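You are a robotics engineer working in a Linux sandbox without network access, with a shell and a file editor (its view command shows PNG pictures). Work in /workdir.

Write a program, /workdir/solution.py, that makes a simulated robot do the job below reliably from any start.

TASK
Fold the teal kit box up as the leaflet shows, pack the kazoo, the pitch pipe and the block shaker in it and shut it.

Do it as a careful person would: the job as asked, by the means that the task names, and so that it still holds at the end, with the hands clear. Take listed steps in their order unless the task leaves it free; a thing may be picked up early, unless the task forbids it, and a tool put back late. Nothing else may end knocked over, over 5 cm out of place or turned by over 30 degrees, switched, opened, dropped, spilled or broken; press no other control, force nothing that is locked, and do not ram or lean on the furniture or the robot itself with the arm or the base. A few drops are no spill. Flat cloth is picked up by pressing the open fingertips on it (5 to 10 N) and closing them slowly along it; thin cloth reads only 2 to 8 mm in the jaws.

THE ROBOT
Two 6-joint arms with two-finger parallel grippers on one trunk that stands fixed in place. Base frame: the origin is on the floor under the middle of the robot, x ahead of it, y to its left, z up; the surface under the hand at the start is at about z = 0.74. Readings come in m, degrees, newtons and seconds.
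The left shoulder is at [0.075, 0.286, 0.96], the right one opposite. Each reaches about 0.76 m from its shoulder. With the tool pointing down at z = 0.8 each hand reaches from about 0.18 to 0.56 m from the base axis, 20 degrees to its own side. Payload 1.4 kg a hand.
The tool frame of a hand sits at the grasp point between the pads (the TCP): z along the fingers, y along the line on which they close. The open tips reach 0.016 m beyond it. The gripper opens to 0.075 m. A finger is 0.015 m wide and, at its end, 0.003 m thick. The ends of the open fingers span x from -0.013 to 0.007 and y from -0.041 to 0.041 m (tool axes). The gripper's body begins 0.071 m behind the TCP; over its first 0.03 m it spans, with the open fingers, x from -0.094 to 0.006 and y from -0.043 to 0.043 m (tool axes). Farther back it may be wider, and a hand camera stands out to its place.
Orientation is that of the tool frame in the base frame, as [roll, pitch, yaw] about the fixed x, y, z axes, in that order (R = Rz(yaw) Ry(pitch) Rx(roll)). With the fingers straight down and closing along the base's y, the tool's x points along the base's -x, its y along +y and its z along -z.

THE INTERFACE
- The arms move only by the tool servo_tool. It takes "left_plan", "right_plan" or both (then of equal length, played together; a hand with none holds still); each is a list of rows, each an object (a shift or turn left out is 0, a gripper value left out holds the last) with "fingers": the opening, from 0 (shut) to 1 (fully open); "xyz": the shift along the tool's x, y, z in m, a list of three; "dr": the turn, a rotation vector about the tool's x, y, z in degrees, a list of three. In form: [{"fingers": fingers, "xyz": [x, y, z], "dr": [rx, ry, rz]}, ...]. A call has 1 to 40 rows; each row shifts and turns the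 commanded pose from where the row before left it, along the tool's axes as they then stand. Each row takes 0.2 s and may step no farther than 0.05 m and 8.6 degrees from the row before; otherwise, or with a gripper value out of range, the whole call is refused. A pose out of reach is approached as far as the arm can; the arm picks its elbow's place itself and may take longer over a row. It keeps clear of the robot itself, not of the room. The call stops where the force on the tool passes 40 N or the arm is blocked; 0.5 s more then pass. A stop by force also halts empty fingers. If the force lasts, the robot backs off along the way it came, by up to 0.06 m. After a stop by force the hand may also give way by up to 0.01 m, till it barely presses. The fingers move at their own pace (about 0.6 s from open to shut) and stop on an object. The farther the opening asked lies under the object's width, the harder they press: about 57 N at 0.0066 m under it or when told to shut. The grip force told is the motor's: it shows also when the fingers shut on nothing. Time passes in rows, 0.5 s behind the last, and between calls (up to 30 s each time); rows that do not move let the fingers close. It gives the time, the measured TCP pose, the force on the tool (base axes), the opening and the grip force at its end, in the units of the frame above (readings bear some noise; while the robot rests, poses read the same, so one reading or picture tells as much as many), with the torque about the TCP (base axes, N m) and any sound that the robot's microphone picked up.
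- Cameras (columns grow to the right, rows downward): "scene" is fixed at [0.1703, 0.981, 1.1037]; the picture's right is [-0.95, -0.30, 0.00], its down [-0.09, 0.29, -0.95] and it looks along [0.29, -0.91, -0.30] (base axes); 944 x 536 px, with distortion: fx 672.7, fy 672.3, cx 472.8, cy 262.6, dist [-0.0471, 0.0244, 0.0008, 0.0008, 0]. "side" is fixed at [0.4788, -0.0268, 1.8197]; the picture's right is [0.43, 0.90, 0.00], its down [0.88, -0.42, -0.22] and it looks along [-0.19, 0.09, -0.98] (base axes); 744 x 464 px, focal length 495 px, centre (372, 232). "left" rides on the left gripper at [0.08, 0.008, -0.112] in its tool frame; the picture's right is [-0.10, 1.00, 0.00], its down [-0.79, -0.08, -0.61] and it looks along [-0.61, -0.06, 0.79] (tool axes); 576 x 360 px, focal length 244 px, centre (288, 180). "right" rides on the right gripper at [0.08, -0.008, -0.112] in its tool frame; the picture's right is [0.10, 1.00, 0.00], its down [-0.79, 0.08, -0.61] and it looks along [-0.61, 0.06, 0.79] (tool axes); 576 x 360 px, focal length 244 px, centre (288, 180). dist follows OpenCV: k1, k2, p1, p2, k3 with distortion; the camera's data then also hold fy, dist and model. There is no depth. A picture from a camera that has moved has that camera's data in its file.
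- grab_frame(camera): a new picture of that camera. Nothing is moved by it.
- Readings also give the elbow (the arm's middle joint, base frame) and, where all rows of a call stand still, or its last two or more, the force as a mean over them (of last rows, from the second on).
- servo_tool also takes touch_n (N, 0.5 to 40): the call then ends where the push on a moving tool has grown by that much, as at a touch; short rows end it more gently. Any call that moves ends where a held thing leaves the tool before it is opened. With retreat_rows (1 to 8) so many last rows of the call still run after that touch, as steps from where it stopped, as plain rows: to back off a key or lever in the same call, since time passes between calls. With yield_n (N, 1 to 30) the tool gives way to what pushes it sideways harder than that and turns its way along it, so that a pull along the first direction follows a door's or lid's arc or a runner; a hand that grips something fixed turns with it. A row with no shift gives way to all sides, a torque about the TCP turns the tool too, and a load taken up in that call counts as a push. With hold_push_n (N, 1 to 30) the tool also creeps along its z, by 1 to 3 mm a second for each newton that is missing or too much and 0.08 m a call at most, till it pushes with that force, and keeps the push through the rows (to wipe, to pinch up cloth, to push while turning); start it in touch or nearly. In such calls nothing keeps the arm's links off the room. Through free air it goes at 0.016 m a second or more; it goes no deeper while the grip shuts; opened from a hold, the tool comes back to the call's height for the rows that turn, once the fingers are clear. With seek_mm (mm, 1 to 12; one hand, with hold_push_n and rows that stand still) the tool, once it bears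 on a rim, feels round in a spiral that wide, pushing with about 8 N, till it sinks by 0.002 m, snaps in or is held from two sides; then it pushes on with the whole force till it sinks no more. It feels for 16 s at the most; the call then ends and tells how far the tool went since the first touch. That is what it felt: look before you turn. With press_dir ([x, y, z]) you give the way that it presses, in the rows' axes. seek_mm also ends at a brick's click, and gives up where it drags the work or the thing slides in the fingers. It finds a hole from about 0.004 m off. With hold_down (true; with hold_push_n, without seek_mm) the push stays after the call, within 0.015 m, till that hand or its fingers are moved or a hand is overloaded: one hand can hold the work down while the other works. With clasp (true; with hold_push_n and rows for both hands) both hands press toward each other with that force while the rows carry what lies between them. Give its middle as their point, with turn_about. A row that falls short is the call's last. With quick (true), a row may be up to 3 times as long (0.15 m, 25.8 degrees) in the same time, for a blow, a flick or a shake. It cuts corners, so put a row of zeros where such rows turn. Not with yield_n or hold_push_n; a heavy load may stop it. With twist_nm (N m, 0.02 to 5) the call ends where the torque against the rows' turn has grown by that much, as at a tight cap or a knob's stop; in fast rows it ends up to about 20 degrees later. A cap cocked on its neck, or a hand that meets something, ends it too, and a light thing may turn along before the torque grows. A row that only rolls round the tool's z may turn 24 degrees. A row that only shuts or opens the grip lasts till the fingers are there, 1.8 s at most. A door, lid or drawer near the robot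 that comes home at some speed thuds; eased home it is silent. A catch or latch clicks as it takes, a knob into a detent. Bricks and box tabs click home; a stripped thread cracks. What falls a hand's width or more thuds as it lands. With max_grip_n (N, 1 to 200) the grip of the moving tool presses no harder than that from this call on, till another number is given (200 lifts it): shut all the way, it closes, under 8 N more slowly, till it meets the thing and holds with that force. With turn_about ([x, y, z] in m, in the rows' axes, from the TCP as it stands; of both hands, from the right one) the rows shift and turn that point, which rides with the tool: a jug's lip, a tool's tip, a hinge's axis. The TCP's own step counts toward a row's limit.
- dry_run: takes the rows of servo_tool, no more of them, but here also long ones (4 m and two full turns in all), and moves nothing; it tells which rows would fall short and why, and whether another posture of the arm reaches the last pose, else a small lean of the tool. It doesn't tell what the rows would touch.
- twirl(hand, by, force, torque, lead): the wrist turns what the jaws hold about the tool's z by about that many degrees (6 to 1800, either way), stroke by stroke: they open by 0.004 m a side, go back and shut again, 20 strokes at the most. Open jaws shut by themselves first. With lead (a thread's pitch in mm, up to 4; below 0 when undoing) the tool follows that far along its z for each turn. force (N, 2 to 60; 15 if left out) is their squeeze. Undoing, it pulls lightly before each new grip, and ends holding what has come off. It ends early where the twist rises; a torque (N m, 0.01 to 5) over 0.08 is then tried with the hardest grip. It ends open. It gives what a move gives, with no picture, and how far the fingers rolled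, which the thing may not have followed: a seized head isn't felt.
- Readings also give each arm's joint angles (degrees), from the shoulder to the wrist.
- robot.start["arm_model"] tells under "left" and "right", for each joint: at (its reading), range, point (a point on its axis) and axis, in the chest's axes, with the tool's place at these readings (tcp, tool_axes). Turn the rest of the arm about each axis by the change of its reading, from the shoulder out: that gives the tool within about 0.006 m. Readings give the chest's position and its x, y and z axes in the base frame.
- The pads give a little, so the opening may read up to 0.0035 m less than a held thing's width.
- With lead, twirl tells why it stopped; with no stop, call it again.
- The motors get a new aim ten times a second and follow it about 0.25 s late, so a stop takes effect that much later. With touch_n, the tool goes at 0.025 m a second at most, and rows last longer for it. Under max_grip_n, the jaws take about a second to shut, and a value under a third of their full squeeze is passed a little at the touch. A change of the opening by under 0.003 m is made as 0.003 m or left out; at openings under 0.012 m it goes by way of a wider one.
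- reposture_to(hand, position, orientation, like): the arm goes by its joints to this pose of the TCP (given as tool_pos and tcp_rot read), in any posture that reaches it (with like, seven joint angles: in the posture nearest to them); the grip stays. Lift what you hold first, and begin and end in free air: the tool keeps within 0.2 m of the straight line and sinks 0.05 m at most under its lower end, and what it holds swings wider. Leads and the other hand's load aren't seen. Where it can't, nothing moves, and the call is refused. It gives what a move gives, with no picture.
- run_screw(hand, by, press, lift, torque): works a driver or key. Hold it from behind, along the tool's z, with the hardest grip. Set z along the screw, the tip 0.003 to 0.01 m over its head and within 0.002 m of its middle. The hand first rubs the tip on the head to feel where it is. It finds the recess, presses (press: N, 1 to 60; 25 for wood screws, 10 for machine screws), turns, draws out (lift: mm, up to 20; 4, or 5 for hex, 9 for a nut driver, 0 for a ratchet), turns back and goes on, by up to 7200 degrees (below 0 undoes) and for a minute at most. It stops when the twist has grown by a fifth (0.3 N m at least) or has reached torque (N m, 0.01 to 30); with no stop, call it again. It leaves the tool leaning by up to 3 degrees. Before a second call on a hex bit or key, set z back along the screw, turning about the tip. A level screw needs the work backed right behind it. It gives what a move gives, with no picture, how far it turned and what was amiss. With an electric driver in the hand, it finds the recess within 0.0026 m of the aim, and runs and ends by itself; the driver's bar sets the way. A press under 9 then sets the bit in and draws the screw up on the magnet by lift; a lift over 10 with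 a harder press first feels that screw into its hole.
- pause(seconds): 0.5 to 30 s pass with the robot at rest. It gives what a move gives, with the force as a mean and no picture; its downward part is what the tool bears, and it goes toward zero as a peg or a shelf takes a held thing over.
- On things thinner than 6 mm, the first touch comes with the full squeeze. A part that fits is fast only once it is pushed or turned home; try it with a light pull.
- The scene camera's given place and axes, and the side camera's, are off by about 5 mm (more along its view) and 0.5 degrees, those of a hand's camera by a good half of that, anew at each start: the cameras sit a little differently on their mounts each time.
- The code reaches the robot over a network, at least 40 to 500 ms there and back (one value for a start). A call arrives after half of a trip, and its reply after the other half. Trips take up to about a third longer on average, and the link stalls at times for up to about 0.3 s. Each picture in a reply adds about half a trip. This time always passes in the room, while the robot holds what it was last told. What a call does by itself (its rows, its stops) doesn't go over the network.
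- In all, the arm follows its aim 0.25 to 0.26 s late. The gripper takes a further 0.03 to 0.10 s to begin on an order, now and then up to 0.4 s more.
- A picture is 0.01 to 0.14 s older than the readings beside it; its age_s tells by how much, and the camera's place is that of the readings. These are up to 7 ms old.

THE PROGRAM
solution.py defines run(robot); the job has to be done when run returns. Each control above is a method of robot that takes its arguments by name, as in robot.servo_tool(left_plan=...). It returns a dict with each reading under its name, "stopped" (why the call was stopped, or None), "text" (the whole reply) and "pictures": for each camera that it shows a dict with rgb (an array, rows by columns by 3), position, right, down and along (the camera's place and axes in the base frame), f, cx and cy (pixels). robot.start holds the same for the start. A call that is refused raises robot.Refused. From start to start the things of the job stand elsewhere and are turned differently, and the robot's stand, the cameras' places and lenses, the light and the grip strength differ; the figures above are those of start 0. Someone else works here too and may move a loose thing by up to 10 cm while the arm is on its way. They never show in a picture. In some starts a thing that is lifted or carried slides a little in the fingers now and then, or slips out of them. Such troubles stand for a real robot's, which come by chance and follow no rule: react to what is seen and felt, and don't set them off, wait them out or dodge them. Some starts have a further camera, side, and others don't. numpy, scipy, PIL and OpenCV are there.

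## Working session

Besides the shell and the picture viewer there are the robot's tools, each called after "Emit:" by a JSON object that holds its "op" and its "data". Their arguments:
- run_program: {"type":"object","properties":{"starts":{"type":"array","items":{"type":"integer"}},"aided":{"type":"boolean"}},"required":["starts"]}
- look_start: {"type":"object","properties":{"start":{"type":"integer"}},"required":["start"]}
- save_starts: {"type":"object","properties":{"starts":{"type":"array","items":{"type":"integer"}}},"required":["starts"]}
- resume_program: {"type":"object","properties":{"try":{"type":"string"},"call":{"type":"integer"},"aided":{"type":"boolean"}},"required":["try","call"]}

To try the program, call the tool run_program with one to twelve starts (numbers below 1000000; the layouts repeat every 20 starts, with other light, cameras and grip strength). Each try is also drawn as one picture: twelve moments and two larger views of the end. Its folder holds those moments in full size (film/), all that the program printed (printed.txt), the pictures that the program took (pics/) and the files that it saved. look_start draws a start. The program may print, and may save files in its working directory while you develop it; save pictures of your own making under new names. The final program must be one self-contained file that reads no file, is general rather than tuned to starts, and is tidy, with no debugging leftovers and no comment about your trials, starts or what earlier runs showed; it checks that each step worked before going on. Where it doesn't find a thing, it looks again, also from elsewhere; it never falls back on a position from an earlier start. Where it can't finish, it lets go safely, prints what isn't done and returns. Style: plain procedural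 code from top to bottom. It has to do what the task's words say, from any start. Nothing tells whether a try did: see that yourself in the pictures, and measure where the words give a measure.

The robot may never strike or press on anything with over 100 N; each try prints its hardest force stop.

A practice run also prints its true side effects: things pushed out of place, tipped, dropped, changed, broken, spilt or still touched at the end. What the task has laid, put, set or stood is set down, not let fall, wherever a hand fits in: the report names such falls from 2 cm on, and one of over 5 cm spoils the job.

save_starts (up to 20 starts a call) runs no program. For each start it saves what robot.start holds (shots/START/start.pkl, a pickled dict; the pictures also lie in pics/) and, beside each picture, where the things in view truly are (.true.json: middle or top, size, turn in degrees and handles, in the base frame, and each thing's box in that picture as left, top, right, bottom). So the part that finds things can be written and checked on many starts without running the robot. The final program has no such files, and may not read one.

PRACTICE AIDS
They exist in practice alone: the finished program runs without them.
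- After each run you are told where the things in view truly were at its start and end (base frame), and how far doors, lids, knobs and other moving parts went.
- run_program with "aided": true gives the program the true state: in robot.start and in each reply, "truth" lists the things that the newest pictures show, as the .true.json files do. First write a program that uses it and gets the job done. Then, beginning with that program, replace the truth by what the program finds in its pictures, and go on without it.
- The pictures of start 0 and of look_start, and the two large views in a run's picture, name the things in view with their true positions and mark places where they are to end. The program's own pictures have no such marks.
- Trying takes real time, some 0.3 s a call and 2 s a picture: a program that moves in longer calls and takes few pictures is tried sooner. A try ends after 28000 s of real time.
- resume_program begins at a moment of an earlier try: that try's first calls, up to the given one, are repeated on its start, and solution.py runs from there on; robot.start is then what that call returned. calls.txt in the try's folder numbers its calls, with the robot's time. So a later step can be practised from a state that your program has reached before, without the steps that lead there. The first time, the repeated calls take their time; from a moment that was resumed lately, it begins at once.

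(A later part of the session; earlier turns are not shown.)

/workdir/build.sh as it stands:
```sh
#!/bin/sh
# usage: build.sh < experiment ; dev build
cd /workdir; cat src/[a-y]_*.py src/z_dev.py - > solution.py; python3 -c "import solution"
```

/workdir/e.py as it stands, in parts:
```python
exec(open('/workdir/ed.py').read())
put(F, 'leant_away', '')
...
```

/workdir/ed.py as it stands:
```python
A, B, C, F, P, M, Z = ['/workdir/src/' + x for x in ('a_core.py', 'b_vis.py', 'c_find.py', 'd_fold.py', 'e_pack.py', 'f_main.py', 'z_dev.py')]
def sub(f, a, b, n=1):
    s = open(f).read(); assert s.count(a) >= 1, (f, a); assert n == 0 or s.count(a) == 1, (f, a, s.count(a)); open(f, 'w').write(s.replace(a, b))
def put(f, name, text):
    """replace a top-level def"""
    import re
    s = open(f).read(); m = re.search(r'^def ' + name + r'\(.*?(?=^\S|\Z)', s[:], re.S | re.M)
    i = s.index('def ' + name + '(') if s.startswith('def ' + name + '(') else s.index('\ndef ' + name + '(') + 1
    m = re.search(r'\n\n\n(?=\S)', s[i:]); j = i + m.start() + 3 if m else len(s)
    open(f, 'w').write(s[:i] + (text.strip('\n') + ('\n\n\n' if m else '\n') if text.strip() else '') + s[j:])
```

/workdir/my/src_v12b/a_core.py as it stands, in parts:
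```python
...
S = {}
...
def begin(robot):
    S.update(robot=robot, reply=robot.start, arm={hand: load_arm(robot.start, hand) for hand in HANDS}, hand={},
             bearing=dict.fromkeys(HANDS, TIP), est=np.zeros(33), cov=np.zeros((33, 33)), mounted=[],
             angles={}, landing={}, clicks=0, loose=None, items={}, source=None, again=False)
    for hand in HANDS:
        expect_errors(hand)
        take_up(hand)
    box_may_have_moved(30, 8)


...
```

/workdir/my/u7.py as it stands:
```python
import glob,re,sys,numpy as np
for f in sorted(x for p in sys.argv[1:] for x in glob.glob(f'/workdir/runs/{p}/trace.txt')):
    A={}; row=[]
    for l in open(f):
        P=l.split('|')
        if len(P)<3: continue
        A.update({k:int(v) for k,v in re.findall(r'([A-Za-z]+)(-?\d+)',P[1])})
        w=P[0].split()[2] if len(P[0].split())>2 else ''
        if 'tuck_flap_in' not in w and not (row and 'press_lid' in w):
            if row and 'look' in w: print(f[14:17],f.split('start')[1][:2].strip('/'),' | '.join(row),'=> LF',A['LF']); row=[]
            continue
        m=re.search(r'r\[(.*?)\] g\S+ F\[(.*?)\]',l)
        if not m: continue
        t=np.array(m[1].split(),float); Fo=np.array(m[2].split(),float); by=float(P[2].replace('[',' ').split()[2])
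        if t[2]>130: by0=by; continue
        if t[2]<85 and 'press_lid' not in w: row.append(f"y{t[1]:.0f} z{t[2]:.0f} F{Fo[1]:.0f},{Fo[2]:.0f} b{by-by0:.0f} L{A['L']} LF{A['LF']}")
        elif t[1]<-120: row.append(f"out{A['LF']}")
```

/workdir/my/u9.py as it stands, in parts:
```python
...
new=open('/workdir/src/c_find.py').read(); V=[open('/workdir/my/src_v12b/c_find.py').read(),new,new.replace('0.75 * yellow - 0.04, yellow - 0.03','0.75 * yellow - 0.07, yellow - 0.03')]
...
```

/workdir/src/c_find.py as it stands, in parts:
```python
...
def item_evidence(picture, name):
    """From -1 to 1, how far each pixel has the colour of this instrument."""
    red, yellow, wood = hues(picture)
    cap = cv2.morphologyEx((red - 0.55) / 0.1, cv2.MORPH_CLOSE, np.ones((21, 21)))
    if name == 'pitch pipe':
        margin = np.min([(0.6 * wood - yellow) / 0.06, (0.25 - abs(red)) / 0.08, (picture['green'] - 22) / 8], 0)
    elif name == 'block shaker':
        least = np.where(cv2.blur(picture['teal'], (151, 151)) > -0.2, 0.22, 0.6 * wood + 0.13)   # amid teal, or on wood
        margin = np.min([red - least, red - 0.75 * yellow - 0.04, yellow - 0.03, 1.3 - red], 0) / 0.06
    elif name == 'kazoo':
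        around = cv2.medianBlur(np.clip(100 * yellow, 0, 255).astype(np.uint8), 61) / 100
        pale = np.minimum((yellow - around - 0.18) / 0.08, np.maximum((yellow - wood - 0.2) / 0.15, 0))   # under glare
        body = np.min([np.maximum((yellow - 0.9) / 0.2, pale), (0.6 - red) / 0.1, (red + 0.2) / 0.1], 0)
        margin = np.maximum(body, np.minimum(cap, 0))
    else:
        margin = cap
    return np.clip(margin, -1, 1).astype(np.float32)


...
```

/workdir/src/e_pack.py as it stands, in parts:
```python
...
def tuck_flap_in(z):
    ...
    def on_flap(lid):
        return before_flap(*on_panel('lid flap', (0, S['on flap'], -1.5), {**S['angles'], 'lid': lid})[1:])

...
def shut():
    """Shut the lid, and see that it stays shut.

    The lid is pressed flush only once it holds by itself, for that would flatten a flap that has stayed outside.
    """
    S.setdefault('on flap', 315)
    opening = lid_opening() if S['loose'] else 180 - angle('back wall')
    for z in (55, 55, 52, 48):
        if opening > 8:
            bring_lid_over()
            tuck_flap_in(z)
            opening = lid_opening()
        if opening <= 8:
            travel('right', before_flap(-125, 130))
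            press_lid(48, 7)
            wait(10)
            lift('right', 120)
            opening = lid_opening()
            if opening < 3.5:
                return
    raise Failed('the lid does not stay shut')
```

View /workdir/my/m.png

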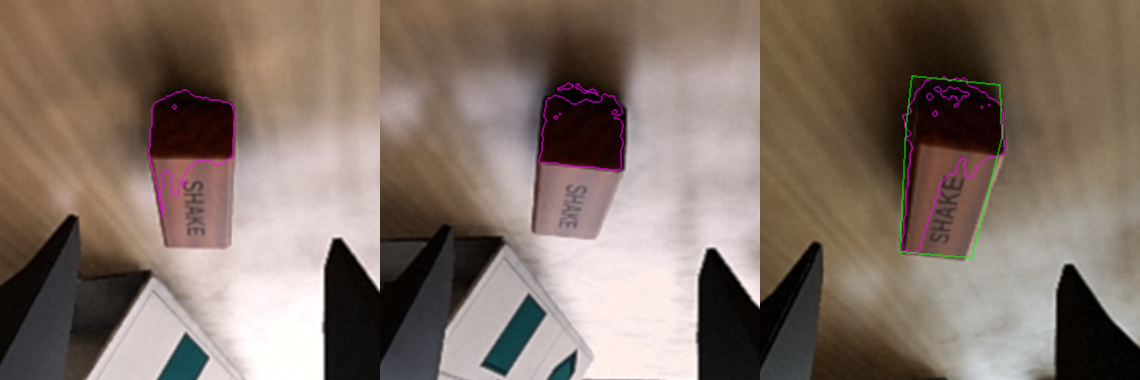

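Emit:
{"op": "resume_program", "data": {"try": "101_start41", "call": 692, "aided": true}}

```text
start 41: the program ran to its end; ended at 2016 s after 59 calls; force stops 0; side effects: none; picture: runs/107_start41/film.png
truly, at the start (base frame, m): teal kit box middle [0.292, -0.078, 0.741], turned 6.0 degrees; kazoo middle [0.223, -0.314, 0.753], turned -73.0 degrees; teal kit box inside top [0.291, -0.076, 0.743], turned 6.0 degrees; pitch pipe middle [0.32, -0.317, 0.749], turned 89.0 degrees; block shaker middle [0.429, -0.406, 0.755], turned 8.0 degrees; teal kit box back wall middle [0.28, 0.031, 0.741], turned to -0.0 degrees (shut 90.0, open 0.0); teal kit box left side middle [0.188, -0.088, 0.741], turned to 0.0 degrees (shut 90.0, open 0.0); teal kit box left back ear middle [0.177, 0.02, 0.741], turned to 0.0 degrees (shut 90.0, open 0.0); teal kit box right side middle [0.395, -0.067, 0.741], turned to 0.0 degrees (shut 90.0, open 0.0); teal kit box right back ear middle [0.384, 0.041, 0.741], turned to 0.0 degrees (shut 90.0, open 0.0); teal kit box inner wall middle [0.308, -0.237, 0.741], turned to 0.0 degrees (shut 90.0, open 0.0); teal kit box front wall middle [0.303, -0.186, 0.741], turned to -0.0 degrees (shut 90.0, open 0.0); teal kit box wall top middle [0.306, -0.212, 0.741], turned to -0.0 degrees (shut 90.0, open 0.0); teal kit box lid middle [0.269, 0.135, 0.741], turned to 0.0 degrees (shut 90.0, open 0.0); teal kit box left front ear middle [0.2, -0.2, 0.741], turned to -0.0 degrees (shut 90.0, open 0.0); teal kit box left lid wing middle [0.175, 0.128, 0.741], turned to 0.0 degrees (shut 90.0, open 0.0)
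truly, at the end (base frame, m): teal kit box middle [0.372, 0.052, 0.741], turned -2.0 degrees; kazoo middle [0.336, 0.049, 0.756], turned 89.0 degrees; teal kit box inside top [0.372, 0.054, 0.743], turned -2.0 degrees; pitch pipe middle [0.397, 0.013, 0.752], turned -166.0 degrees; yellow patch lead middle [0.295, -0.607, 0.743]; red patch lead middle [0.375, -0.607, 0.743]; blue patch lead middle [0.215, -0.607, 0.743]; yellow patch lead middle [0.455, -0.607, 0.743]; teal kit box left back ear middle [0.319, 0.138, 0.764], turned to 89.4 degrees (shut 90.0, open 0.0); teal kit box back wall middle [0.375, 0.14, 0.764], turned to 87.2 degrees (shut 90.0, open 0.0); yellow patch plug middle [0.315, -0.712, 0.747], turned 14.0 degrees; red patch plug middle [0.355, -0.712, 0.747], turned 128.0 degrees; yellow patch plug middle [0.275, -0.712, 0.747], turned 171.0 degrees; red patch plug middle [0.395, -0.712, 0.747], turned 130.0 degrees; blue patch plug middle [0.235, -0.712, 0.747], turned 12.0 degrees; yellow patch plug middle [0.435, -0.712, 0.747], turned 171.0 degrees
truly, parts that move: teal kit box back wall turns from 90 (shut) to 0 (open) degrees: -0 at the start, -0 to 90.7 on the way, 87.2 at the end; teal kit box left side turns from 90 (shut) to 0 (open) degrees: 0 at the start, 0 to 89.1 on the way, 89.1 at the end; teal kit box left back ear turns from 90 (shut) to 0 (open) degrees: 0 at the start, 0 to 92.9 on the way, 89.4 at the end; teal kit box right side turns from 90 (shut) to 0 (open) degrees: 0 at the start, 0 to 90 on the way, 89.9 at the end; teal kit box right back ear turns from 90 (shut) to 0 (open) degrees: 0 at the start, 0 to 91.3 on the way, 89.4 at the end; teal kit box inner wall turns from 90 (shut) to 0 (open) degrees: 0 at the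 start, 0 to 98.6 on the way, 98.6 at the end; teal kit box front wall turns from 90 (shut) to 0 (open) degrees: -0 at the start, -0 to 90.6 on the way, 89.4 at the end; teal kit box wall top turns from 90 (shut) to 0 (open) degrees: -0 at the start, -0 to 80.5 on the way, 80.3 at the end
```

```bash
cd /workdir && python3 my/u7.py '107*'; tail -3 runs/107*/log.txt | cut -c1-200
```

```text
107 41 y-72 z75 F-5,1 b9 L80 LF72 | y-72 z69 F-8,11 b9 L82 LF76 | y-71 z71 F-7,-0 b9 L82 LF77 | y-70 z70 F-10,10 b10 L82 LF77 | y-69 z72 F-9,2 b10 L82 LF80 | y-63 z53 F-4,1 b11 L84 LF107 | out90 => LF 88
[750 2015s real 196] == 12 shut | BW87 nS89 nBE89 fS90 fBE89 IW99 FW89 WT80 L92 nFE90 nW92 fFE90 fW93 LF87 | box [372.  52.  -2.]
   resume 12 at 751
!! The box is folded, packed and shut.
```

```bash
cd /workdir && python3 - <<'E'
s=open('/workdir/my/u9.py').read()
import re
s=re.sub(r"V=\[.*\]\n","V=[new.replace('red - least','red - '+v).replace('yellow - 0.04, yellow','yellow - 0.05, yellow') for v in ('0.2','0.15','0.1')]\n",s,1)
open('/workdir/my/u9.py','w').write(s)
E
time python3 my/u9.py
```

```text
0 tp 161 fp 0 [1.   0.58 0.78 6.52 2.09]
1 tp 161 fp 0 [1.   0.58 0.79 6.43 2.06]
2 tp 161 fp 0 [1.   0.58 0.79 6.26 1.98]
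099_11_028_10 372 [(True, 0.51, 0.51, 8, 2), (True, 0.51, 0.51, 8, 2), (True, 0.51, 0.51, 8, 2)]
099_25_029_10 372 [(True, 0.53, 0.43, 5, 1), (True, 0.53, 0.43, 5, 1), (True, 0.53, 0.43, 5, 1)]
101_25_029_10 372 [(True, 0.54, 0.44, 7, 4), (True, 0.54, 0.44, 7, 4), (True, 0.54, 0.44, 7, 4)]
101_32_025_10 372 [(True, 0.53, 0.53, 9, 3), (True, 0.53, 0.53, 9, 3), (True, 0.53, 0.53, 9, 3)]
104_67_028_10 372 [(True, 0.44, 0.34, 9, 4), (True, 0.44, 0.34, 9, 4), (True, 0.44, 0.34, 9, 4)]<stdin>:3: DeprecationWarning: 'count' is passed as positional argument

real	5m26.168s
user	10m41.551s
sys	0m2.839s
```

```bash
cd /workdir && python3 - <<'E'
exec(open('/workdir/ed.py').read())
sub(C,"""        least = np.where(cv2.blur(picture['teal'], (151, 151)) > -0.2, 0.22, 0.6 * wood + 0.13)   # amid teal, or on wood
        margin = np.min([red - least, red - 0.75 * yellow - 0.04,""","""        margin = np.min([red - 0.1, red - 0.75 * yellow - 0.05,""")
sub(P,"    S.setdefault('on flap', 315)\n","")
sub(P,"S['on flap']","S['flap_spot']",0)
sub(A,"source=None, again=False)","source=None, flap_spot=316, again=False)")
E
python3 kin.py 40 $(seq 0 19) 2>&1 | cut -c1-260; echo 'def exp(robot): go(robot)' | ./build.sh; rm -rf my/src_v13; cp -r src my/src_v13
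```

```text
0 446 1581s x>0.242 dry55 aside pitc[ 370. -210.   16.]; aside bloc[ 365. -305.    9.]; slide[365. 100.]; slide[360.  40.]; slide[378.  40.]; OK
1 475 1683s x>0.223 dry133 slide[317. 100.]; slide[341. 100.]; slide[334. 100.]; slide[349.  40.]; slide[329.  40.]; slide[361.  40.]; aside kazo[ 370. -210.  -13.]; aside pitc[ 370. -210.   11.]; OK
2 431 1538s x>0.249 dry43 aside bloc[ 370. -210.   17.]; slide[365. 100.]; slide[360.  40.]; slide[378.  40.]; OK
3 459 1629s x>0.209 dry100 slide[324. 100.]; slide[348. 100.]; slide[341. 100.]; slide[356.  40.]; slide[336.  40.]; slide[368.  40.]; aside kazo[ 405. -250.   12.]; OK
4 432 1543s x>0.249 dry53 slide[365. 100.]; slide[360.  40.]; slide[378.  40.]; aside kazo[ 370. -210.  -24.]; OK
5 440 1576s x>0.217 dry58 aside pitc[ 370. -210.   15.]; slide[347. 100.]; slide[365. 100.]; slide[360.  40.]; slide[378.  40.]; OK
6 447 1594s x>0.249 dry53 aside kazo[ 370. -210.   11.]; slide[365. 100.]; slide[360.  40.]; slide[378.  40.]; aside bloc[ 370. -210.  -30.]; OK
7 458 1629s x>0.238 dry82 aside kazo[ 370. -210.    5.]; slide[330. 100.]; slide[354. 100.]; slide[347. 100.]; slide[360.  40.]; slide[342.  40.]; slide[374.  40.]; OK
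8 446 1580s x>0.249 dry55 aside kazo[ 370. -210.    7.]; aside pitc[ 365. -305.   10.]; slide[365. 100.]; slide[360.  40.]; slide[378.  40.]; OK
9 433 1554s x>0.242 dry48 slide[365. 100.]; slide[360.  40.]; slide[378.  40.]; aside kazo[ 370. -210.    6.]; OK
10 446 1582s x>0.249 dry58 aside bloc[ 370. -210.   15.]; aside pitc[ 365. -305.    8.]; slide[365. 100.]; slide[360.  40.]; slide[378.  40.]; OK
11 432 1547s x>0.249 dry56 slide[365. 100.]; slide[360.  40.]; slide[378.  40.]; aside kazo[ 355. -210.  -11.]; OK
12 446 1585s x>0.249 dry63 aside pitc[ 400. -210.    5.]; aside bloc[ 365. -300.    9.]; slide[365. 100.]; slide[360.  40.]; slide[378.  40.]; OK
13 407 1472s x>0.242 dry38 slide[360.  40.]; slide[378.  40.]; OK
14 431 1545s x>0.249 dry47 aside pitc[ 370. -235.    4.]; slide[365. 100.]; slide[360.  40.]; slide[378.  40.]; OK
15 448 1583s x>0.240 dry66 slide[365. 100.]; slide[360.  40.]; slide[378.  40.]; aside pitc[ 370. -210.    9.]; aside bloc[ 370. -210.    5.]; OK
16 475 1665s x>0.199 dry129 slide[322. 100.]; slide[346. 100.]; slide[339. 100.]; slide[354.  40.]; slide[334.  40.]; slide[366.  40.]; aside kazo[ 330. -210.   17.]; aside pitc[ 330. -210.    4.]; OK
17 431 1546s x>0.249 dry51 aside pitc[ 370. -210.   15.]; slide[365. 100.]; slide[360.  40.]; slide[378.  40.]; OK
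18 431 1543s x>0.249 dry41 aside bloc[ 435. -310.    6.]; slide[365. 100.]; slide[360.  40.]; slide[378.  40.]; OK
19 416 1515s x>0.249 dry34 slide[365. 100.]; slide[360.  40.]; slide[378.  40.]; OK
```

Emit:
{"op": "run_program", "data": {"starts": [81,87,85,95,96,83,86,99,90,88,82,98], "aided": true}}

```text
start 81: the program ran to its end; ended at 1985 s after 802 calls; force stops 0; side effects: none; picture: runs/108_start81/film.png
truly, at the start (base frame, m): teal kit box middle [0.292, -0.078, 0.741], turned 6.0 degrees; kazoo middle [0.223, -0.314, 0.753], turned -73.0 degrees; teal kit box inside top [0.291, -0.076, 0.743], turned 6.0 degrees; pitch pipe middle [0.32, -0.317, 0.749], turned 89.0 degrees; block shaker middle [0.429, -0.406, 0.755], turned 8.0 degrees; teal kit box back wall middle [0.28, 0.031, 0.741], turned to -0.0 degrees (shut 90.0, open 0.0); teal kit box left side middle [0.188, -0.088, 0.741], turned to 0.0 degrees (shut 90.0, open 0.0); teal kit box left back ear middle [0.177, 0.02, 0.741], turned to 0.0 degrees (shut 90.0, open 0.0); teal kit box right side middle [0.395, -0.067, 0.741], turned to 0.0 degrees (shut 90.0, open 0.0); teal kit box front wall middle [0.303, -0.186, 0.741], turned to -0.0 degrees (shut 90.0, open 0.0); teal kit box right back ear middle [0.384, 0.041, 0.741], turned to 0.0 degrees (shut 90.0, open 0.0); teal kit box left front ear middle [0.2, -0.2, 0.741], turned to -0.0 degrees (shut 90.0, open 0.0); teal kit box wall top middle [0.306, -0.212, 0.741], turned to -0.0 degrees (shut 90.0, open 0.0); teal kit box lid middle [0.269, 0.135, 0.741], turned to 0.0 degrees (shut 90.0, open 0.0); teal kit box right front ear middle [0.407, -0.178, 0.741], turned to -0.0 degrees (shut 90.0, open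 0.0); teal kit box inner wall middle [0.308, -0.237, 0.741], turned to 0.0 degrees (shut 90.0, open 0.0)
truly, at the end (base frame, m): teal kit box middle [0.376, 0.053, 0.741], turned -2.0 degrees; kazoo middle [0.337, 0.05, 0.756], turned 90.0 degrees; teal kit box inside top [0.376, 0.055, 0.743], turned -2.0 degrees; pitch pipe middle [0.401, 0.009, 0.752], turned 175.0 degrees; block shaker middle [0.398, 0.09, 0.758], turned 88.0 degrees; yellow patch lead middle [0.295, -0.607, 0.743]; red patch lead middle [0.375, -0.607, 0.743]; blue patch lead middle [0.215, -0.607, 0.743]; yellow patch lead middle [0.455, -0.607, 0.743]; teal kit box left back ear middle [0.322, 0.138, 0.764], turned to 89.3 degrees (shut 90.0, open 0.0); teal kit box back wall middle [0.379, 0.141, 0.764], turned to 87.1 degrees (shut 90.0, open 0.0); yellow patch plug middle [0.315, -0.712, 0.747], turned 14.0 degrees; red patch plug middle [0.355, -0.712, 0.747], turned 128.0 degrees; yellow patch plug middle [0.275, -0.712, 0.747], turned 171.0 degrees; red patch plug middle [0.395, -0.712, 0.747], turned 130.0 degrees; teal kit box right back ear middle [0.434, 0.135, 0.764], turned to 89.4 degrees (shut 90.0, open 0.0)
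truly, parts that move: teal kit box back wall turns from 90 (shut) to 0 (open) degrees: -0 at the start, -0.1 to 90.6 on the way, 87.1 at the end; teal kit box left side turns from 90 (shut) to 0 (open) degrees: 0 at the start, 0 to 134.3 on the way, 89.1 at the end; teal kit box left back ear turns from 90 (shut) to 0 (open) degrees: 0 at the start, -1.2 to 143 on the way, 89.3 at the end; teal kit box right side turns from 90 (shut) to 0 (open) degrees: 0 at the start, 0 to 129.1 on the way, 90.6 at the end; teal kit box front wall turns from 90 (shut) to 0 (open) degrees: -0 at the start, -0.1 to 90.7 on the way, 89.5 at the end; teal kit box right back ear turns from 90 (shut) to 0 (open) degrees: 0 at the start, 0 to 149.3 on the way, 89.4 at the end; teal kit box left front ear turns from 90 (shut) to 0 (open) degrees: -0 at the start, -0.3 to 140.3 on the way, 89.6 at the end; teal kit box wall top turns from 90 (shut) to 0 (open) degrees: -0 at the start, -1.6 to 80 on the way, 79.7 at the end

start 87: the program ran to its end; ended at 1608 s after 610 calls; force stops 0; side effects: none; picture: runs/108_start87/film.png
truly, at the start (base frame, m): teal kit box middle [0.311, 0.119, 0.741], turned -3.0 degrees; kazoo middle [0.35, -0.164, 0.753], turned -100.0 degrees; teal kit box inside top [0.311, 0.12, 0.743], turned -3.0 degrees; pitch pipe middle [0.553, -0.202, 0.749], turned 152.0 degrees; block shaker middle [0.551, -0.072, 0.755], turned -151.0 degrees; teal kit box front wall middle [0.306, 0.01, 0.741], turned to -0.0 degrees (shut 90.0, open 0.0); teal kit box right side middle [0.415, 0.114, 0.741], turned to 0.0 degrees (shut 90.0, open 0.0); teal kit box wall top middle [0.304, -0.016, 0.741], turned to -0.0 degrees (shut 90.0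, open 0.0); teal kit box left side middle [0.207, 0.124, 0.741], turned to 0.0 degrees (shut 90.0, open 0.0); teal kit box right front ear middle [0.41, 0.002, 0.741], turned to -0.0 degrees (shut 90.0, open 0.0); teal kit box inner wall middle [0.303, -0.042, 0.741], turned to 0.0 degrees (shut 90.0, open 0.0); teal kit box back wall middle [0.316, 0.228, 0.741], turned to -0.0 degrees (shut 90.0, open 0.0); teal kit box left front ear middle [0.202, 0.012, 0.741], turned to -0.0 degrees (shut 90.0, open 0.0); teal kit box right back ear middle [0.42, 0.222, 0.741], turned to 0.0 degrees (shut 90.0, open 0.0); teal kit box left back ear middle [0.212, 0.232, 0.741], turned to 0.0 degrees (shut 90.0, open 0.0); teal kit box lid middle [0.321, 0.332, 0.741], turned to 0.0 degrees (shut 90.0, open 0.0)
truly, at the end (base frame, m): teal kit box middle [0.377, 0.047, 0.741], turned -2.0 degrees; kazoo middle [0.338, 0.056, 0.756], turned -91.0 degrees; teal kit box inside top [0.377, 0.048, 0.743], turned -2.0 degrees; pitch pipe middle [0.402, 0.005, 0.752], turned -134.0 degrees; block shaker middle [0.4, 0.075, 0.758], turned -92.0 degrees; yellow patch lead middle [0.345, -0.457, 0.743]; blue patch lead middle [0.265, -0.457, 0.743]; red patch lead middle [0.425, -0.457, 0.743]; yellow patch plug middle [0.325, -0.562, 0.747], turned 171.0 degrees; blue patch plug middle [0.285, -0.562, 0.747], turned 12.0 degrees; yellow patch plug middle [0.365, -0.562, 0.747], turned 14.0 degrees; red patch plug middle [0.405, -0.562, 0.747], turned 128.0 degrees; red patch plug middle [0.445, -0.562, 0.747], turned 130.0 degrees; yellow patch lead middle [0.505, -0.457, 0.743]; yellow patch plug middle [0.485, -0.562, 0.747], turned 171.0 degrees; yellow patch plug middle [0.525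, -0.562, 0.747], turned 14.0 degrees
truly, parts that move: teal kit box front wall turns from 90 (shut) to 0 (open) degrees: -0 at the start, -0.1 to 90.6 on the way, 89.4 at the end; teal kit box right side turns from 90 (shut) to 0 (open) degrees: 0 at the start, 0 to 132 on the way, 89.1 at the end; teal kit box wall top turns from 90 (shut) to 0 (open) degrees: -0 at the start, -1.7 to 81.5 on the way, 81.2 at the end; teal kit box left side turns from 90 (shut) to 0 (open) degrees: 0 at the start, 0 to 134.8 on the way, 89.1 at the end; teal kit box right front ear turns from 90 (shut) to 0 (open) degrees: -0 at the start, -0 to 145.4 on the way, 89.6 at the end; teal kit box inner wall turns from 90 (shut) to 0 (open) degrees: 0 at the start, 0 to 124.8 on the way, 97.8 at the end; teal kit box back wall turns from 90 (shut) to 0 (open) degrees: -0 at the start, -0.1 to 90.6 on the way, 87.1 at the end; teal kit box left front ear turns from 90 (shut) to 0 (open) degrees: -0 at the start, -1.1 to 142 on the way, 89.6 at the end

start 85: the program ran to its end; ended at 1937 s after 736 calls; force stops 0; side effects: none; picture: runs/108_start85/film.png
truly, at the start (base frame, m): teal kit box middle [0.29, 0.202, 0.741], turned 29.0 degrees; kazoo middle [0.502, -0.173, 0.753], turned -157.0 degrees; teal kit box inside top [0.289, 0.204, 0.743], turned 29.0 degrees; pitch pipe middle [0.234, -0.122, 0.749], turned 150.0 degrees; block shaker middle [0.548, -0.045, 0.755], turned -26.0 degrees; yellow patch plug middle [0.365, -0.512, 0.747], turned 14.0 degrees; yellow patch plug middle [0.325, -0.512, 0.747], turned 171.0 degrees; red patch plug middle [0.405, -0.512, 0.747], turned 128.0 degrees; blue patch plug middle [0.285, -0.512,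 0.747], turned 12.0 degrees; yellow patch lead middle [0.345, -0.407, 0.743]; red patch plug middle [0.445, -0.512, 0.747], turned 130.0 degrees; blue patch plug middle [0.245, -0.512, 0.747], turned 111.0 degrees; red patch lead middle [0.425, -0.407, 0.743]; blue patch lead middle [0.265, -0.407, 0.743]; yellow patch plug middle [0.485, -0.512, 0.747], turned 171.0 degrees; yellow patch plug middle [0.525, -0.512, 0.747], turned 14.0 degrees
truly, at the end (base frame, m): teal kit box middle [0.379, 0.043, 0.741], turned -4.0 degrees; kazoo middle [0.34, 0.049, 0.756], turned -93.0 degrees; teal kit box inside top [0.379, 0.045, 0.743], turned -4.0 degrees; pitch pipe middle [0.402, -0.003, 0.752], turned -154.0 degrees; block shaker middle [0.403, 0.073, 0.758], turned 86.0 degrees; yellow patch lead middle [0.345, -0.407, 0.743]; blue patch lead middle [0.265, -0.407, 0.743]; yellow patch plug middle [0.325, -0.512, 0.747], turned 171.0 degrees; blue patch plug middle [0.285, -0.512, 0.747], turned 12.0 degrees; yellow patch plug middle [0.365, -0.512, 0.747], turned 14.0 degrees; blue patch plug middle [0.245, -0.512, 0.747], turned 111.0 degrees; red patch lead middle [0.425, -0.407, 0.743]; red patch plug middle [0.405, -0.512, 0.747], turned 128.0 degrees; red patch plug middle [0.445, -0.512, 0.747], turned 130.0 degrees; yellow patch plug middle [0.485, -0.512, 0.747], turned 171.0 degrees; yellow patch lead middle [0.505, -0.407, 0.743]
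truly, parts that move: teal kit box front wall turns from 90 (shut) to 0 (open) degrees: -0 at the start, -0.1 to 90.7 on the way, 89.4 at the end; teal kit box wall top turns from 90 (shut) to 0 (open) degrees: -0 at the start, -1.6 to 80.4 on the way, 80.1 at the end; teal kit box left side turns from 90 (shut) to 0 (open) degrees: 0 at the start, 0 to 134.1 on the way, 89 at the end; teal kit box back wall turns from 90 (shut) to 0 (open) degrees: -0 at the start, -0.1 to 90.6 on the way, 87.1 at the end; teal kit box right side turns from 90 (shut) to 0 (open) degrees: 0 at the start, 0 to 130.8 on the way, 89.5 at the end; teal kit box right back ear turns from 90 (shut) to 0 (open) degrees: 0 at the start, 0 to 148 on the way, 89.3 at the end; teal kit box left back ear turns from 90 (shut) to 0 (open) degrees: 0 at the start, -0.1 to 144 on the way, 89.3 at the end; teal kit box right front ear turns from 90 (shut) to 0 (open) degrees: -0 at the start, -0 to 144.8 on the way, 89.6 at the end

start 95: the program ran to its end; ended at 2049 s after 799 calls; force stops 0; side effects: none; picture: runs/108_start95/film.png
truly, at the start (base frame, m): teal kit box middle [0.326, 0.117, 0.741], turned 20.0 degrees; kazoo middle [0.452, -0.233, 0.753], turned 64.0 degrees; teal kit box inside top [0.326, 0.119, 0.743], turned 20.0 degrees; pitch pipe middle [0.243, -0.27, 0.749], turned 179.0 degrees; block shaker middle [0.248, -0.138, 0.755], turned -145.0 degrees; teal kit box front wall middle [0.363, 0.014, 0.741], turned to -0.0 degrees (shut 90.0, open 0.0); teal kit box left side middle [0.228, 0.082, 0.741], turned to 0.0 degrees (shut 90.0, open 0.0); teal kit box wall top middle [0.372, -0.01, 0.741], turned to -0.0 degrees (shut 90.0, open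 0.0); teal kit box right side middle [0.425, 0.152, 0.741], turned to 0.0 degrees (shut 90.0, open 0.0); teal kit box left front ear middle [0.266, -0.023, 0.741], turned to -0.0 degrees (shut 90.0, open 0.0); teal kit box back wall middle [0.29, 0.22, 0.741], turned to -0.0 degrees (shut 90.0, open 0.0); teal kit box inner wall middle [0.381, -0.034, 0.741], turned to 0.0 degrees (shut 90.0, open 0.0); teal kit box right front ear middle [0.462, 0.047, 0.741], turned to -0.0 degrees (shut 90.0, open 0.0); teal kit box left back ear middle [0.192, 0.184, 0.741], turned to 0.0 degrees (shut 90.0, open 0.0); teal kit box right back ear middle [0.388, 0.254, 0.741], turned to 0.0 degrees (shut 90.0, open 0.0); leaflet middle [0.61, 0.136, 0.873], turned -94.0 degrees
truly, at the end (base frame, m): teal kit box middle [0.377, 0.048, 0.741], turned -2.0 degrees; kazoo middle [0.341, 0.048, 0.756], turned 87.0 degrees; teal kit box inside top [0.377, 0.05, 0.743], turned -2.0 degrees; pitch pipe middle [0.4, 0.003, 0.752], turned -110.0 degrees; block shaker middle [0.402, 0.073, 0.758], turned -92.0 degrees; yellow patch lead middle [0.345, -0.507, 0.743]; blue patch lead middle [0.265, -0.507, 0.743]; red patch lead middle [0.425, -0.507, 0.743]; yellow patch plug middle [0.325, -0.612, 0.747], turned 171.0 degrees; blue patch plug middle [0.285, -0.612, 0.747], turned 12.0 degrees; yellow patch plug middle [0.365, -0.612, 0.747], turned 14.0 degrees; blue patch plug middle [0.245, -0.612, 0.747], turned 111.0 degrees; red patch plug middle [0.405, -0.612, 0.747], turned 128.0 degrees; yellow patch lead middle [0.505, -0.507, 0.743]; red patch plug middle [0.445, -0.612, 0.747], turned 130.0 degrees; yellow patch plug middle [0.485, -0.612, 0.747], turned 171.0 degrees
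truly, parts that move: teal kit box front wall turns from 90 (shut) to 0 (open) degrees: -0 at the start, -0.1 to 90.6 on the way, 89.4 at the end; teal kit box left side turns from 90 (shut) to 0 (open) degrees: 0 at the start, 0 to 134.3 on the way, 89.1 at the end; teal kit box wall top turns from 90 (shut) to 0 (open) degrees: -0 at the start, -1.6 to 81.1 on the way, 80.5 at the end; teal kit box right side turns from 90 (shut) to 0 (open) degrees: 0 at the start, 0 to 125.7 on the way, 89.1 at the end; teal kit box left front ear turns from 90 (shut) to 0 (open) degrees: -0 at the start, -0.3 to 141.1 on the way, 89.6 at the end; teal kit box back wall turns from 90 (shut) to 0 (open) degrees: -0 at the start, -0.1 to 90.6 on the way, 87.1 at the end; teal kit box inner wall turns from 90 (shut) to 0 (open) degrees: 0 at the start, 0 to 129.2 on the way, 98.5 at the end; teal kit box right front ear turns from 90 (shut) to 0 (open) degrees: -0 at the start, -0 to 142.7 on the way, 89.6 at the end

start 96: the program ran to its end; ended at 1729 s after 782 calls; force stops 0; side effects: none; picture: runs/108_start96/film.png
truly, at the start (base frame, m): teal kit box middle [0.302, 0.129, 0.741], turned 3.0 degrees; kazoo middle [0.297, -0.254, 0.753], turned 32.0 degrees; teal kit box inside top [0.302, 0.131, 0.743], turned 3.0 degrees; pitch pipe middle [0.2, -0.14, 0.749], turned -154.0 degrees; block shaker middle [0.425, -0.207, 0.755], turned 19.0 degrees; teal kit box front wall middle [0.308, 0.02, 0.741], turned to -0.0 degrees (shut 90.0, open 0.0); teal kit box wall top middle [0.309, -0.006, 0.741], turned to -0.0 degrees (shut 90.0, open 0.0); teal kit box right side middle [0.406, 0.135, 0.741], turned to 0.0 degrees (shut 90.0, open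 0.0); teal kit box right front ear middle [0.412, 0.023, 0.741], turned to -0.0 degrees (shut 90.0, open 0.0); teal kit box inner wall middle [0.311, -0.031, 0.741], turned to 0.0 degrees (shut 90.0, open 0.0); teal kit box left side middle [0.198, 0.123, 0.741], turned to 0.0 degrees (shut 90.0, open 0.0); teal kit box left front ear middle [0.204, 0.012, 0.741], turned to -0.0 degrees (shut 90.0, open 0.0); teal kit box back wall middle [0.296, 0.238, 0.741], turned to -0.0 degrees (shut 90.0, open 0.0); teal kit box right back ear middle [0.4, 0.243, 0.741], turned to 0.0 degrees (shut 90.0, open 0.0); leaflet middle [0.566, 0.144, 0.873], turned -85.0 degrees; teal kit box left back ear middle [0.192, 0.232, 0.741], turned to 0.0 degrees (shut 90.0, open 0.0)
truly, at the end (base frame, m): teal kit box middle [0.362, 0.048, 0.741], turned -2.0 degrees; kazoo middle [0.323, 0.045, 0.756], turned 89.0 degrees; teal kit box inside top [0.362, 0.05, 0.743], turned -2.0 degrees; pitch pipe middle [0.2, -0.14, 0.749], turned -154.0 degrees; block shaker middle [0.425, -0.207, 0.755], turned 19.0 degrees; teal kit box left front ear middle [0.306, -0.034, 0.765], turned to 89.6 degrees (shut 90.0, open 0.0); teal kit box lid flap middle [0.37, 0.297, 0.888], turned to 52.8 degrees (shut 90.0, open 0.0); teal kit box wall top middle [0.36, -0.035, 0.787], turned to 80.1 degrees (shut 90.0, open 0.0); teal kit box front wall middle [0.36, -0.039, 0.764], turned to 89.4 degrees (shut 90.0, open 0.0); teal kit box inner wall middle [0.36, -0.032, 0.765], turned to 98.8 degrees (shut 90.0, open 0.0); teal kit box left side middle [0.28, 0.051, 0.764], turned to 88.7 degrees (shut 90.0, open 0.0); teal kit box right front ear middle [0.413, -0.037, 0.764], turned to 89.6 degrees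 (shut 90.0, open 0.0); teal kit box left lid wing middle [0.291, 0.228, 0.835], turned to 92.4 degrees (shut 90.0, open 0.0); teal kit box lid middle [0.368, 0.234, 0.82], turned to -0.0 degrees (shut 90.0, open 0.0); teal kit box right lid wing middle [0.445, 0.223, 0.835], turned to 89.1 degrees (shut 90.0, open 0.0); teal kit box left back ear middle [0.308, 0.134, 0.764], turned to 86.8 degrees (shut 90.0, open 0.0)
truly, parts that move: teal kit box front wall turns from 90 (shut) to 0 (open) degrees: -0 at the start, -0.1 to 90.7 on the way, 89.4 at the end; teal kit box wall top turns from 90 (shut) to 0 (open) degrees: -0 at the start, -1.7 to 80.4 on the way, 80.1 at the end; teal kit box right side turns from 90 (shut) to 0 (open) degrees: 0 at the start, 0 to 133 on the way, 89.3 at the end; teal kit box right front ear turns from 90 (shut) to 0 (open) degrees: -0 at the start, -0 to 145.7 on the way, 89.6 at the end; teal kit box inner wall turns from 90 (shut) to 0 (open) degrees: 0 at the start, 0 to 126 on the way, 98.8 at the end; teal kit box left side turns from 90 (shut) to 0 (open) degrees: 0 at the start, 0 to 134.2 on the way, 88.7 at the end; teal kit box left front ear turns from 90 (shut) to 0 (open) degrees: -0 at the start, -0.1 to 139.8 on the way, 89.6 at the end; teal kit box back wall turns from 90 (shut) to 0 (open) degrees: -0 at the start, -0.1 to 82.5 on the way, 38.3 at the end

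start 83: the program ran to its end; ended at 1917 s after 707 calls; force stops 1, the hardest at 40 N; side effects: none; picture: runs/108_start83/film.png
truly, at the start (base frame, m): teal kit box middle [0.302, 0.08, 0.741], turned 4.0 degrees; kazoo middle [0.207, -0.195, 0.753], turned -138.0 degrees; teal kit box inside top [0.302, 0.082, 0.743], turned 4.0 degrees; pitch pipe middle [0.566, -0.137, 0.749], turned -70.0 degrees; block shaker middle [0.337, -0.183, 0.755], turned -142.0 degrees; teal kit box left side middle [0.199, 0.072, 0.741], turned to 0.0 degrees (shut 90.0, open 0.0); teal kit box front wall middle [0.311, -0.029, 0.741], turned to -0.0 degrees (shut 90.0, open 0.0); teal kit box left front ear middle [0.207, -0.039, 0.741], turned to -0.0 degrees (shut 90.0, open 0.0); teal kit box wall top middle [0.313, -0.055, 0.741], turned to -0.0 degrees (shut 90.0, open 0.0); teal kit box inner wall middle [0.315, -0.08, 0.741], turned to 0.0 degrees (shut 90.0, open 0.0); teal kit box back wall middle [0.294, 0.189, 0.741], turned to -0.0 degrees (shut 90.0, open 0.0); teal kit box right side middle [0.406, 0.088, 0.741], turned to 0.0 degrees (shut 90.0, open 0.0); teal kit box left back ear middle [0.191, 0.181, 0.741], turned to 0.0 degrees (shut 90.0, open 0.0); teal kit box right front ear middle [0.415, -0.023, 0.741], turned to -0.0 degrees (shut 90.0, open 0.0); teal kit box right back ear middle [0.398, 0.196, 0.741], turned to 0.0 degrees (shut 90.0, open 0.0); teal kit box lid middle [0.286, 0.293, 0.741], turned to 0.0 degrees (shut 90.0, open 0.0)
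truly, at the end (base frame, m): teal kit box middle [0.374, 0.047, 0.741], turned -4.0 degrees; kazoo middle [0.334, 0.061, 0.756], turned -93.0 degrees; pitch pipe middle [0.397, 0.004, 0.752], turned -2.0 degrees; block shaker middle [0.4, 0.079, 0.758], turned -94.0 degrees; yellow patch lead middle [0.295, -0.507, 0.743]; red patch lead middle [0.375, -0.507, 0.743]; blue patch lead middle [0.215, -0.507, 0.743]; yellow patch lead middle [0.455, -0.507, 0.743]; yellow patch plug middle [0.315, -0.612, 0.747], turned 14.0 degrees; red patch plug middle [0.355, -0.612, 0.747], turned 128.0 degrees; yellow patch plug middle [0.275, -0.612, 0.747], turned 171.0 degrees; red patch plug middle [0.395, -0.612, 0.747], turned 130.0 degrees; blue patch plug middle [0.235, -0.612, 0.747], turned 12.0 degrees; yellow patch plug middle [0.435, -0.612, 0.747], turned 171.0 degrees; blue patch plug middle [0.195, -0.612, 0.747], turned 111.0 degrees; yellow patch plug middle [0.475, -0.612, 0.747], turned 14.0 degrees
truly, parts that move: teal kit box left side turns from 90 (shut) to 0 (open) degrees: 0 at the start, 0 to 129.8 on the way, 89.1 at the end; teal kit box front wall turns from 90 (shut) to 0 (open) degrees: -0 at the start, -0.1 to 91.1 on the way, 89.4 at the end; teal kit box left front ear turns from 90 (shut) to 0 (open) degrees: -0 at the start, -0 to 143.2 on the way, 89.6 at the end; teal kit box wall top turns from 90 (shut) to 0 (open) degrees: -0 at the start, -1.6 to 80.7 on the way, 80.3 at the end; teal kit box inner wall turns from 90 (shut) to 0 (open) degrees: 0 at the start, 0 to 126.9 on the way, 98.6 at the end; teal kit box back wall turns from 90 (shut) to 0 (open) degrees: -0 at the start, -0.1 to 90.6 on the way, 87.1 at the end; teal kit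 box right side turns from 90 (shut) to 0 (open) degrees: 0 at the start, 0 to 133.1 on the way, 89.9 at the end; teal kit box left back ear turns from 90 (shut) to 0 (open) degrees: 0 at the start, -1.8 to 143.3 on the way, 89.3 at the end

start 86: the program ran to its end; ended at 2165 s after 822 calls; force stops 0; side effects: none; picture: runs/108_start86/film.png
truly, at the start (base frame, m): teal kit box middle [0.482, 0.163, 0.741], turned 24.0 degrees; kazoo middle [0.415, -0.082, 0.753], turned -4.0 degrees; teal kit box inside top [0.482, 0.164, 0.743], turned 24.0 degrees; pitch pipe middle [0.545, -0.192, 0.749], turned -105.0 degrees; block shaker middle [0.706, -0.078, 0.755], turned 180.0 degrees; blue patch plug middle [0.395, -0.562, 0.747], turned 111.0 degrees; blue patch plug middle [0.435, -0.562, 0.747], turned 12.0 degrees; blue patch lead middle [0.415, -0.457, 0.743]; yellow patch plug middle [0.475, -0.562, 0.747], turned 171.0 degrees; yellow patch lead middle [0.495, -0.457, 0.743]; teal kit box left back ear middle [0.343, 0.219, 0.741], turned to 0.0 degrees (shut 90.0, open 0.0); yellow patch plug middle [0.515, -0.562, 0.747], turned 14.0 degrees; teal kit box left side middle [0.387, 0.12, 0.741], turned to 0.0 degrees (shut 90.0, open 0.0); red patch plug middle [0.555, -0.562, 0.747], turned 128.0 degrees; teal kit box left lid wing middle [0.307, 0.321, 0.741], turned to 0.0 degrees (shut 90.0, open 0.0); teal kit box back wall middle [0.437, 0.262, 0.741], turned to -0.0 degrees (shut 90.0, open 0.0)
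truly, at the end (base frame, m): teal kit box middle [0.377, 0.053, 0.741], turned -4.0 degrees; kazoo middle [0.337, 0.054, 0.756], turned 85.0 degrees; teal kit box inside top [0.377, 0.054, 0.743], turned -4.0 degrees; pitch pipe middle [0.402, 0.012, 0.752], turned -31.0 degrees; block shaker middle [0.403, 0.081, 0.758], turned -94.0 degrees; blue patch lead middle [0.415, -0.457, 0.743]; blue patch plug middle [0.395, -0.562, 0.747], turned 111.0 degrees; blue patch plug middle [0.435, -0.562, 0.747], turned 12.0 degrees; yellow patch lead middle [0.495, -0.457, 0.743]; yellow patch plug middle [0.475, -0.562, 0.747], turned 171.0 degrees; yellow patch plug middle [0.515, -0.562, 0.747], turned 14.0 degrees; teal kit box left back ear middle [0.326, 0.14, 0.764], turned to 89.3 degrees (shut 90.0, open 0.0); red patch lead middle [0.575, -0.457, 0.743]; teal kit box back wall middle [0.383, 0.14, 0.764], turned to 87.1 degrees (shut 90.0, open 0.0); red patch plug middle [0.555, -0.562, 0.747], turned 128.0 degrees; teal kit box right back ear middle [0.439, 0.132, 0.764], turned to 89.4 degrees (shut 90.0, open 0.0)
truly, parts that move: teal kit box left back ear turns from 90 (shut) to 0 (open) degrees: 0 at the start, 0 to 146.8 on the way, 89.3 at the end; teal kit box left side turns from 90 (shut) to 0 (open) degrees: 0 at the start, 0 to 132.3 on the way, 89.1 at the end; teal kit box left lid wing turns from 90 (shut) to 0 (open) degrees: 0 at the start, 0 to 159.7 on the way, 93.5 at the end; teal kit box back wall turns from 90 (shut) to 0 (open) degrees: -0 at the start, -0.1 to 90.6 on the way, 87.1 at the end; teal kit box left front ear turns from 90 (shut) to 0 (open) degrees: -0 at the start, -0 to 140.6 on the way, 89.6 at the end; teal kit box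 lid turns from 90 (shut) to 0 (open) degrees: 0 at the start, 0 to 92.3 on the way, 92.3 at the end; teal kit box right back ear turns from 90 (shut) to 0 (open) degrees: 0 at the start, 0 to 148.2 on the way, 89.4 at the end; teal kit box right side turns from 90 (shut) to 0 (open) degrees: 0 at the start, 0 to 126.8 on the way, 89.1 at the end

start 99: the program ran to its end; ended at 1823 s after 661 calls; force stops 0; side effects: none; picture: runs/108_start99/film.png
truly, at the start (base frame, m): teal kit box middle [0.486, 0.101, 0.741], turned -1.0 degrees; kazoo middle [0.383, -0.263, 0.753], turned 102.0 degrees; teal kit box inside top [0.486, 0.103, 0.743], turned -1.0 degrees; pitch pipe middle [0.653, -0.277, 0.749], turned 177.0 degrees; block shaker middle [0.598, -0.159, 0.755], turned 72.0 degrees; teal kit box left side middle [0.382, 0.104, 0.741], turned to 0.0 degrees (shut 90.0, open 0.0); teal kit box left back ear middle [0.384, 0.212, 0.741], turned to 0.0 degrees (shut 90.0, open 0.0); teal kit box left front ear middle [0.379, -0.008, 0.741], turned to -0.0 degrees (shut 90.0, open 0.0); teal kit box inner wall middle [0.482, -0.06, 0.741], turned to 0.0 degrees (shut 90.0, open 0.0); teal kit box wall top middle [0.483, -0.034, 0.741], turned to -0.0 degrees (shut 90.0, open 0.0); teal kit box back wall middle [0.488, 0.21, 0.741], turned to -0.0 degrees (shut 90.0, open 0.0); teal kit box front wall middle [0.483, -0.008, 0.741], turned to -0.0 degrees (shut 90.0, open 0.0); teal kit box left lid wing middle [0.397, 0.319, 0.741], turned to 0.0 degrees (shut 90.0, open 0.0); teal kit box lid middle [0.491, 0.314, 0.741], turned to 0.0 degrees (shut 90.0, open 0.0); teal kit box right side middle [0.59, 0.099, 0.741], turned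 to 0.0 degrees (shut 90.0, open 0.0); teal kit box right back ear middle [0.592, 0.207, 0.741], turned to 0.0 degrees (shut 90.0, open 0.0)
truly, at the end (base frame, m): teal kit box middle [0.376, 0.048, 0.741], turned -5.0 degrees; kazoo middle [0.337, 0.055, 0.756], turned -93.0 degrees; teal kit box inside top [0.376, 0.049, 0.743], turned -5.0 degrees; pitch pipe middle [0.397, 0.01, 0.752], turned -101.0 degrees; block shaker middle [0.402, 0.075, 0.758], turned 85.0 degrees; blue patch lead middle [0.415, -0.557, 0.743]; yellow patch lead middle [0.495, -0.557, 0.743]; blue patch plug middle [0.395, -0.662, 0.747], turned 111.0 degrees; blue patch plug middle [0.435, -0.662, 0.747], turned 12.0 degrees; teal kit box left back ear middle [0.326, 0.135, 0.764], turned to 89.3 degrees (shut 90.0, open 0.0); teal kit box back wall middle [0.383, 0.135, 0.764], turned to 87.2 degrees (shut 90.0, open 0.0); yellow patch plug middle [0.475, -0.662, 0.747], turned 171.0 degrees; red patch lead middle [0.575, -0.557, 0.743]; teal kit box right back ear middle [0.438, 0.126, 0.764], turned to 89.4 degrees (shut 90.0, open 0.0); yellow patch plug middle [0.515, -0.662, 0.747], turned 14.0 degrees; red patch plug middle [0.555, -0.662, 0.747], turned 128.0 degrees
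truly, parts that move: teal kit box left side turns from 90 (shut) to 0 (open) degrees: 0 at the start, 0 to 134.9 on the way, 89.1 at the end; teal kit box left back ear turns from 90 (shut) to 0 (open) degrees: 0 at the start, -1.3 to 143.6 on the way, 89.3 at the end; teal kit box left front ear turns from 90 (shut) to 0 (open) degrees: -0 at the start, -1.3 to 137.6 on the way, 89.6 at the end; teal kit box inner wall turns from 90 (shut) to 0 (open) degrees: 0 at the start, 0 to 136.8 on the way, 98.4 at the end; teal kit box wall top turns from 90 (shut) to 0 (open) degrees: -0 at the start, -1.6 to 80.8 on the way, 80.5 at the end; teal kit box back wall turns from 90 (shut) to 0 (open) degrees: -0 at the start, -0.2 to 90.6 on the way, 87.2 at the end; teal kit box front wall turns from 90 (shut) to 0 (open) degrees: -0 at the start, -0.2 to 90.7 on the way, 89.4 at the end; teal kit box left lid wing turns from 90 (shut) to 0 (open) degrees: 0 at the start, 0 to 153.9 on the way, 91.4 at the end

start 90: the program ran to its end; ended at 2123 s after 816 calls; force stops 2, the hardest at 40 N; side effects: none; picture: runs/108_start90/film.png
truly, at the start (base frame, m): teal kit box middle [0.385, 0.251, 0.741], turned -10.0 degrees; kazoo middle [0.446, -0.129, 0.753], turned -170.0 degrees; teal kit box inside top [0.385, 0.253, 0.743], turned -10.0 degrees; pitch pipe middle [0.426, -0.013, 0.749], turned -10.0 degrees; block shaker middle [0.29, -0.006, 0.755], turned 150.0 degrees; yellow patch lead middle [0.395, -0.407, 0.743]; yellow patch plug middle [0.375, -0.512, 0.747], turned 171.0 degrees; blue patch plug middle [0.335, -0.512, 0.747], turned 12.0 degrees; yellow patch plug middle [0.415, -0.512, 0.747], turned 14.0 degrees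; blue patch lead middle [0.315, -0.407, 0.743]; red patch plug middle [0.455, -0.512, 0.747], turned 128.0 degrees; red patch lead middle [0.475, -0.407, 0.743]; red patch plug middle [0.495, -0.512, 0.747], turned 130.0 degrees; teal kit box left side middle [0.282, 0.269, 0.741], turned to 0.0 degrees (shut 90.0, open 0.0); yellow patch plug middle [0.535, -0.512, 0.747], turned 171.0 degrees; teal kit box left back ear middle [0.301, 0.376, 0.741], turned to 0.0 degrees (shut 90.0, open 0.0)
truly, at the end (base frame, m): teal kit box middle [0.372, 0.05, 0.741], turned -4.0 degrees; kazoo middle [0.332, 0.057, 0.756], turned -94.0 degrees; teal kit box inside top [0.372, 0.051, 0.743], turned -4.0 degrees; pitch pipe middle [0.393, 0.011, 0.752], turned 53.0 degrees; block shaker middle [0.396, 0.077, 0.758], turned -94.0 degrees; blue patch lead middle [0.315, -0.407, 0.743]; yellow patch lead middle [0.395, -0.407, 0.743]; blue patch plug middle [0.335, -0.512, 0.747], turned 12.0 degrees; blue patch plug middle [0.295, -0.512, 0.747], turned 111.0 degrees; yellow patch plug middle [0.375, -0.512, 0.747], turned 171.0 degrees; yellow patch plug middle [0.415, -0.512, 0.747], turned 14.0 degrees; red patch plug middle [0.455, -0.512, 0.747], turned 128.0 degrees; red patch lead middle [0.475, -0.407, 0.743]; red patch plug middle [0.495, -0.512, 0.747], turned 130.0 degrees; yellow patch plug middle [0.535, -0.512, 0.747], turned 171.0 degrees; yellow patch lead middle [0.555, -0.407, 0.743]
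truly, parts that move: teal kit box left side turns from 90 (shut) to 0 (open) degrees: 0 at the start, 0 to 132.7 on the way, 89.1 at the end; teal kit box left back ear turns from 90 (shut) to 0 (open) degrees: 0 at the start, -0.1 to 146.6 on the way, 89.3 at the end; teal kit box left front ear turns from 90 (shut) to 0 (open) degrees: -0 at the start, -0 to 141.3 on the way, 89.6 at the end; teal kit box back wall turns from 90 (shut) to 0 (open) degrees: -0 at the start, -0.1 to 90.6 on the way, 87.2 at the end; teal kit box front wall turns from 90 (shut) to 0 (open) degrees: -0 at the start, -0.1 to 90.8 on the way, 89.4 at the end; teal kit box right side turns from 90 (shut) to 0 (open) degrees: 0 at the start, 0 to 123.7 on the way, 89.1 at the end; teal kit box right back ear turns from 90 (shut) to 0 (open) degrees: 0 at the start, 0 to 148 on the way, 89.4 at the end; teal kit box lid turns from 90 (shut) to 0 (open) degrees: 0 at the start, 0 to 92.3 on the way, 92.3 at the end

start 88: the program ran to its end; ended at 1817 s after 699 calls; force stops 0; side effects: none; picture: runs/108_start88/film.png
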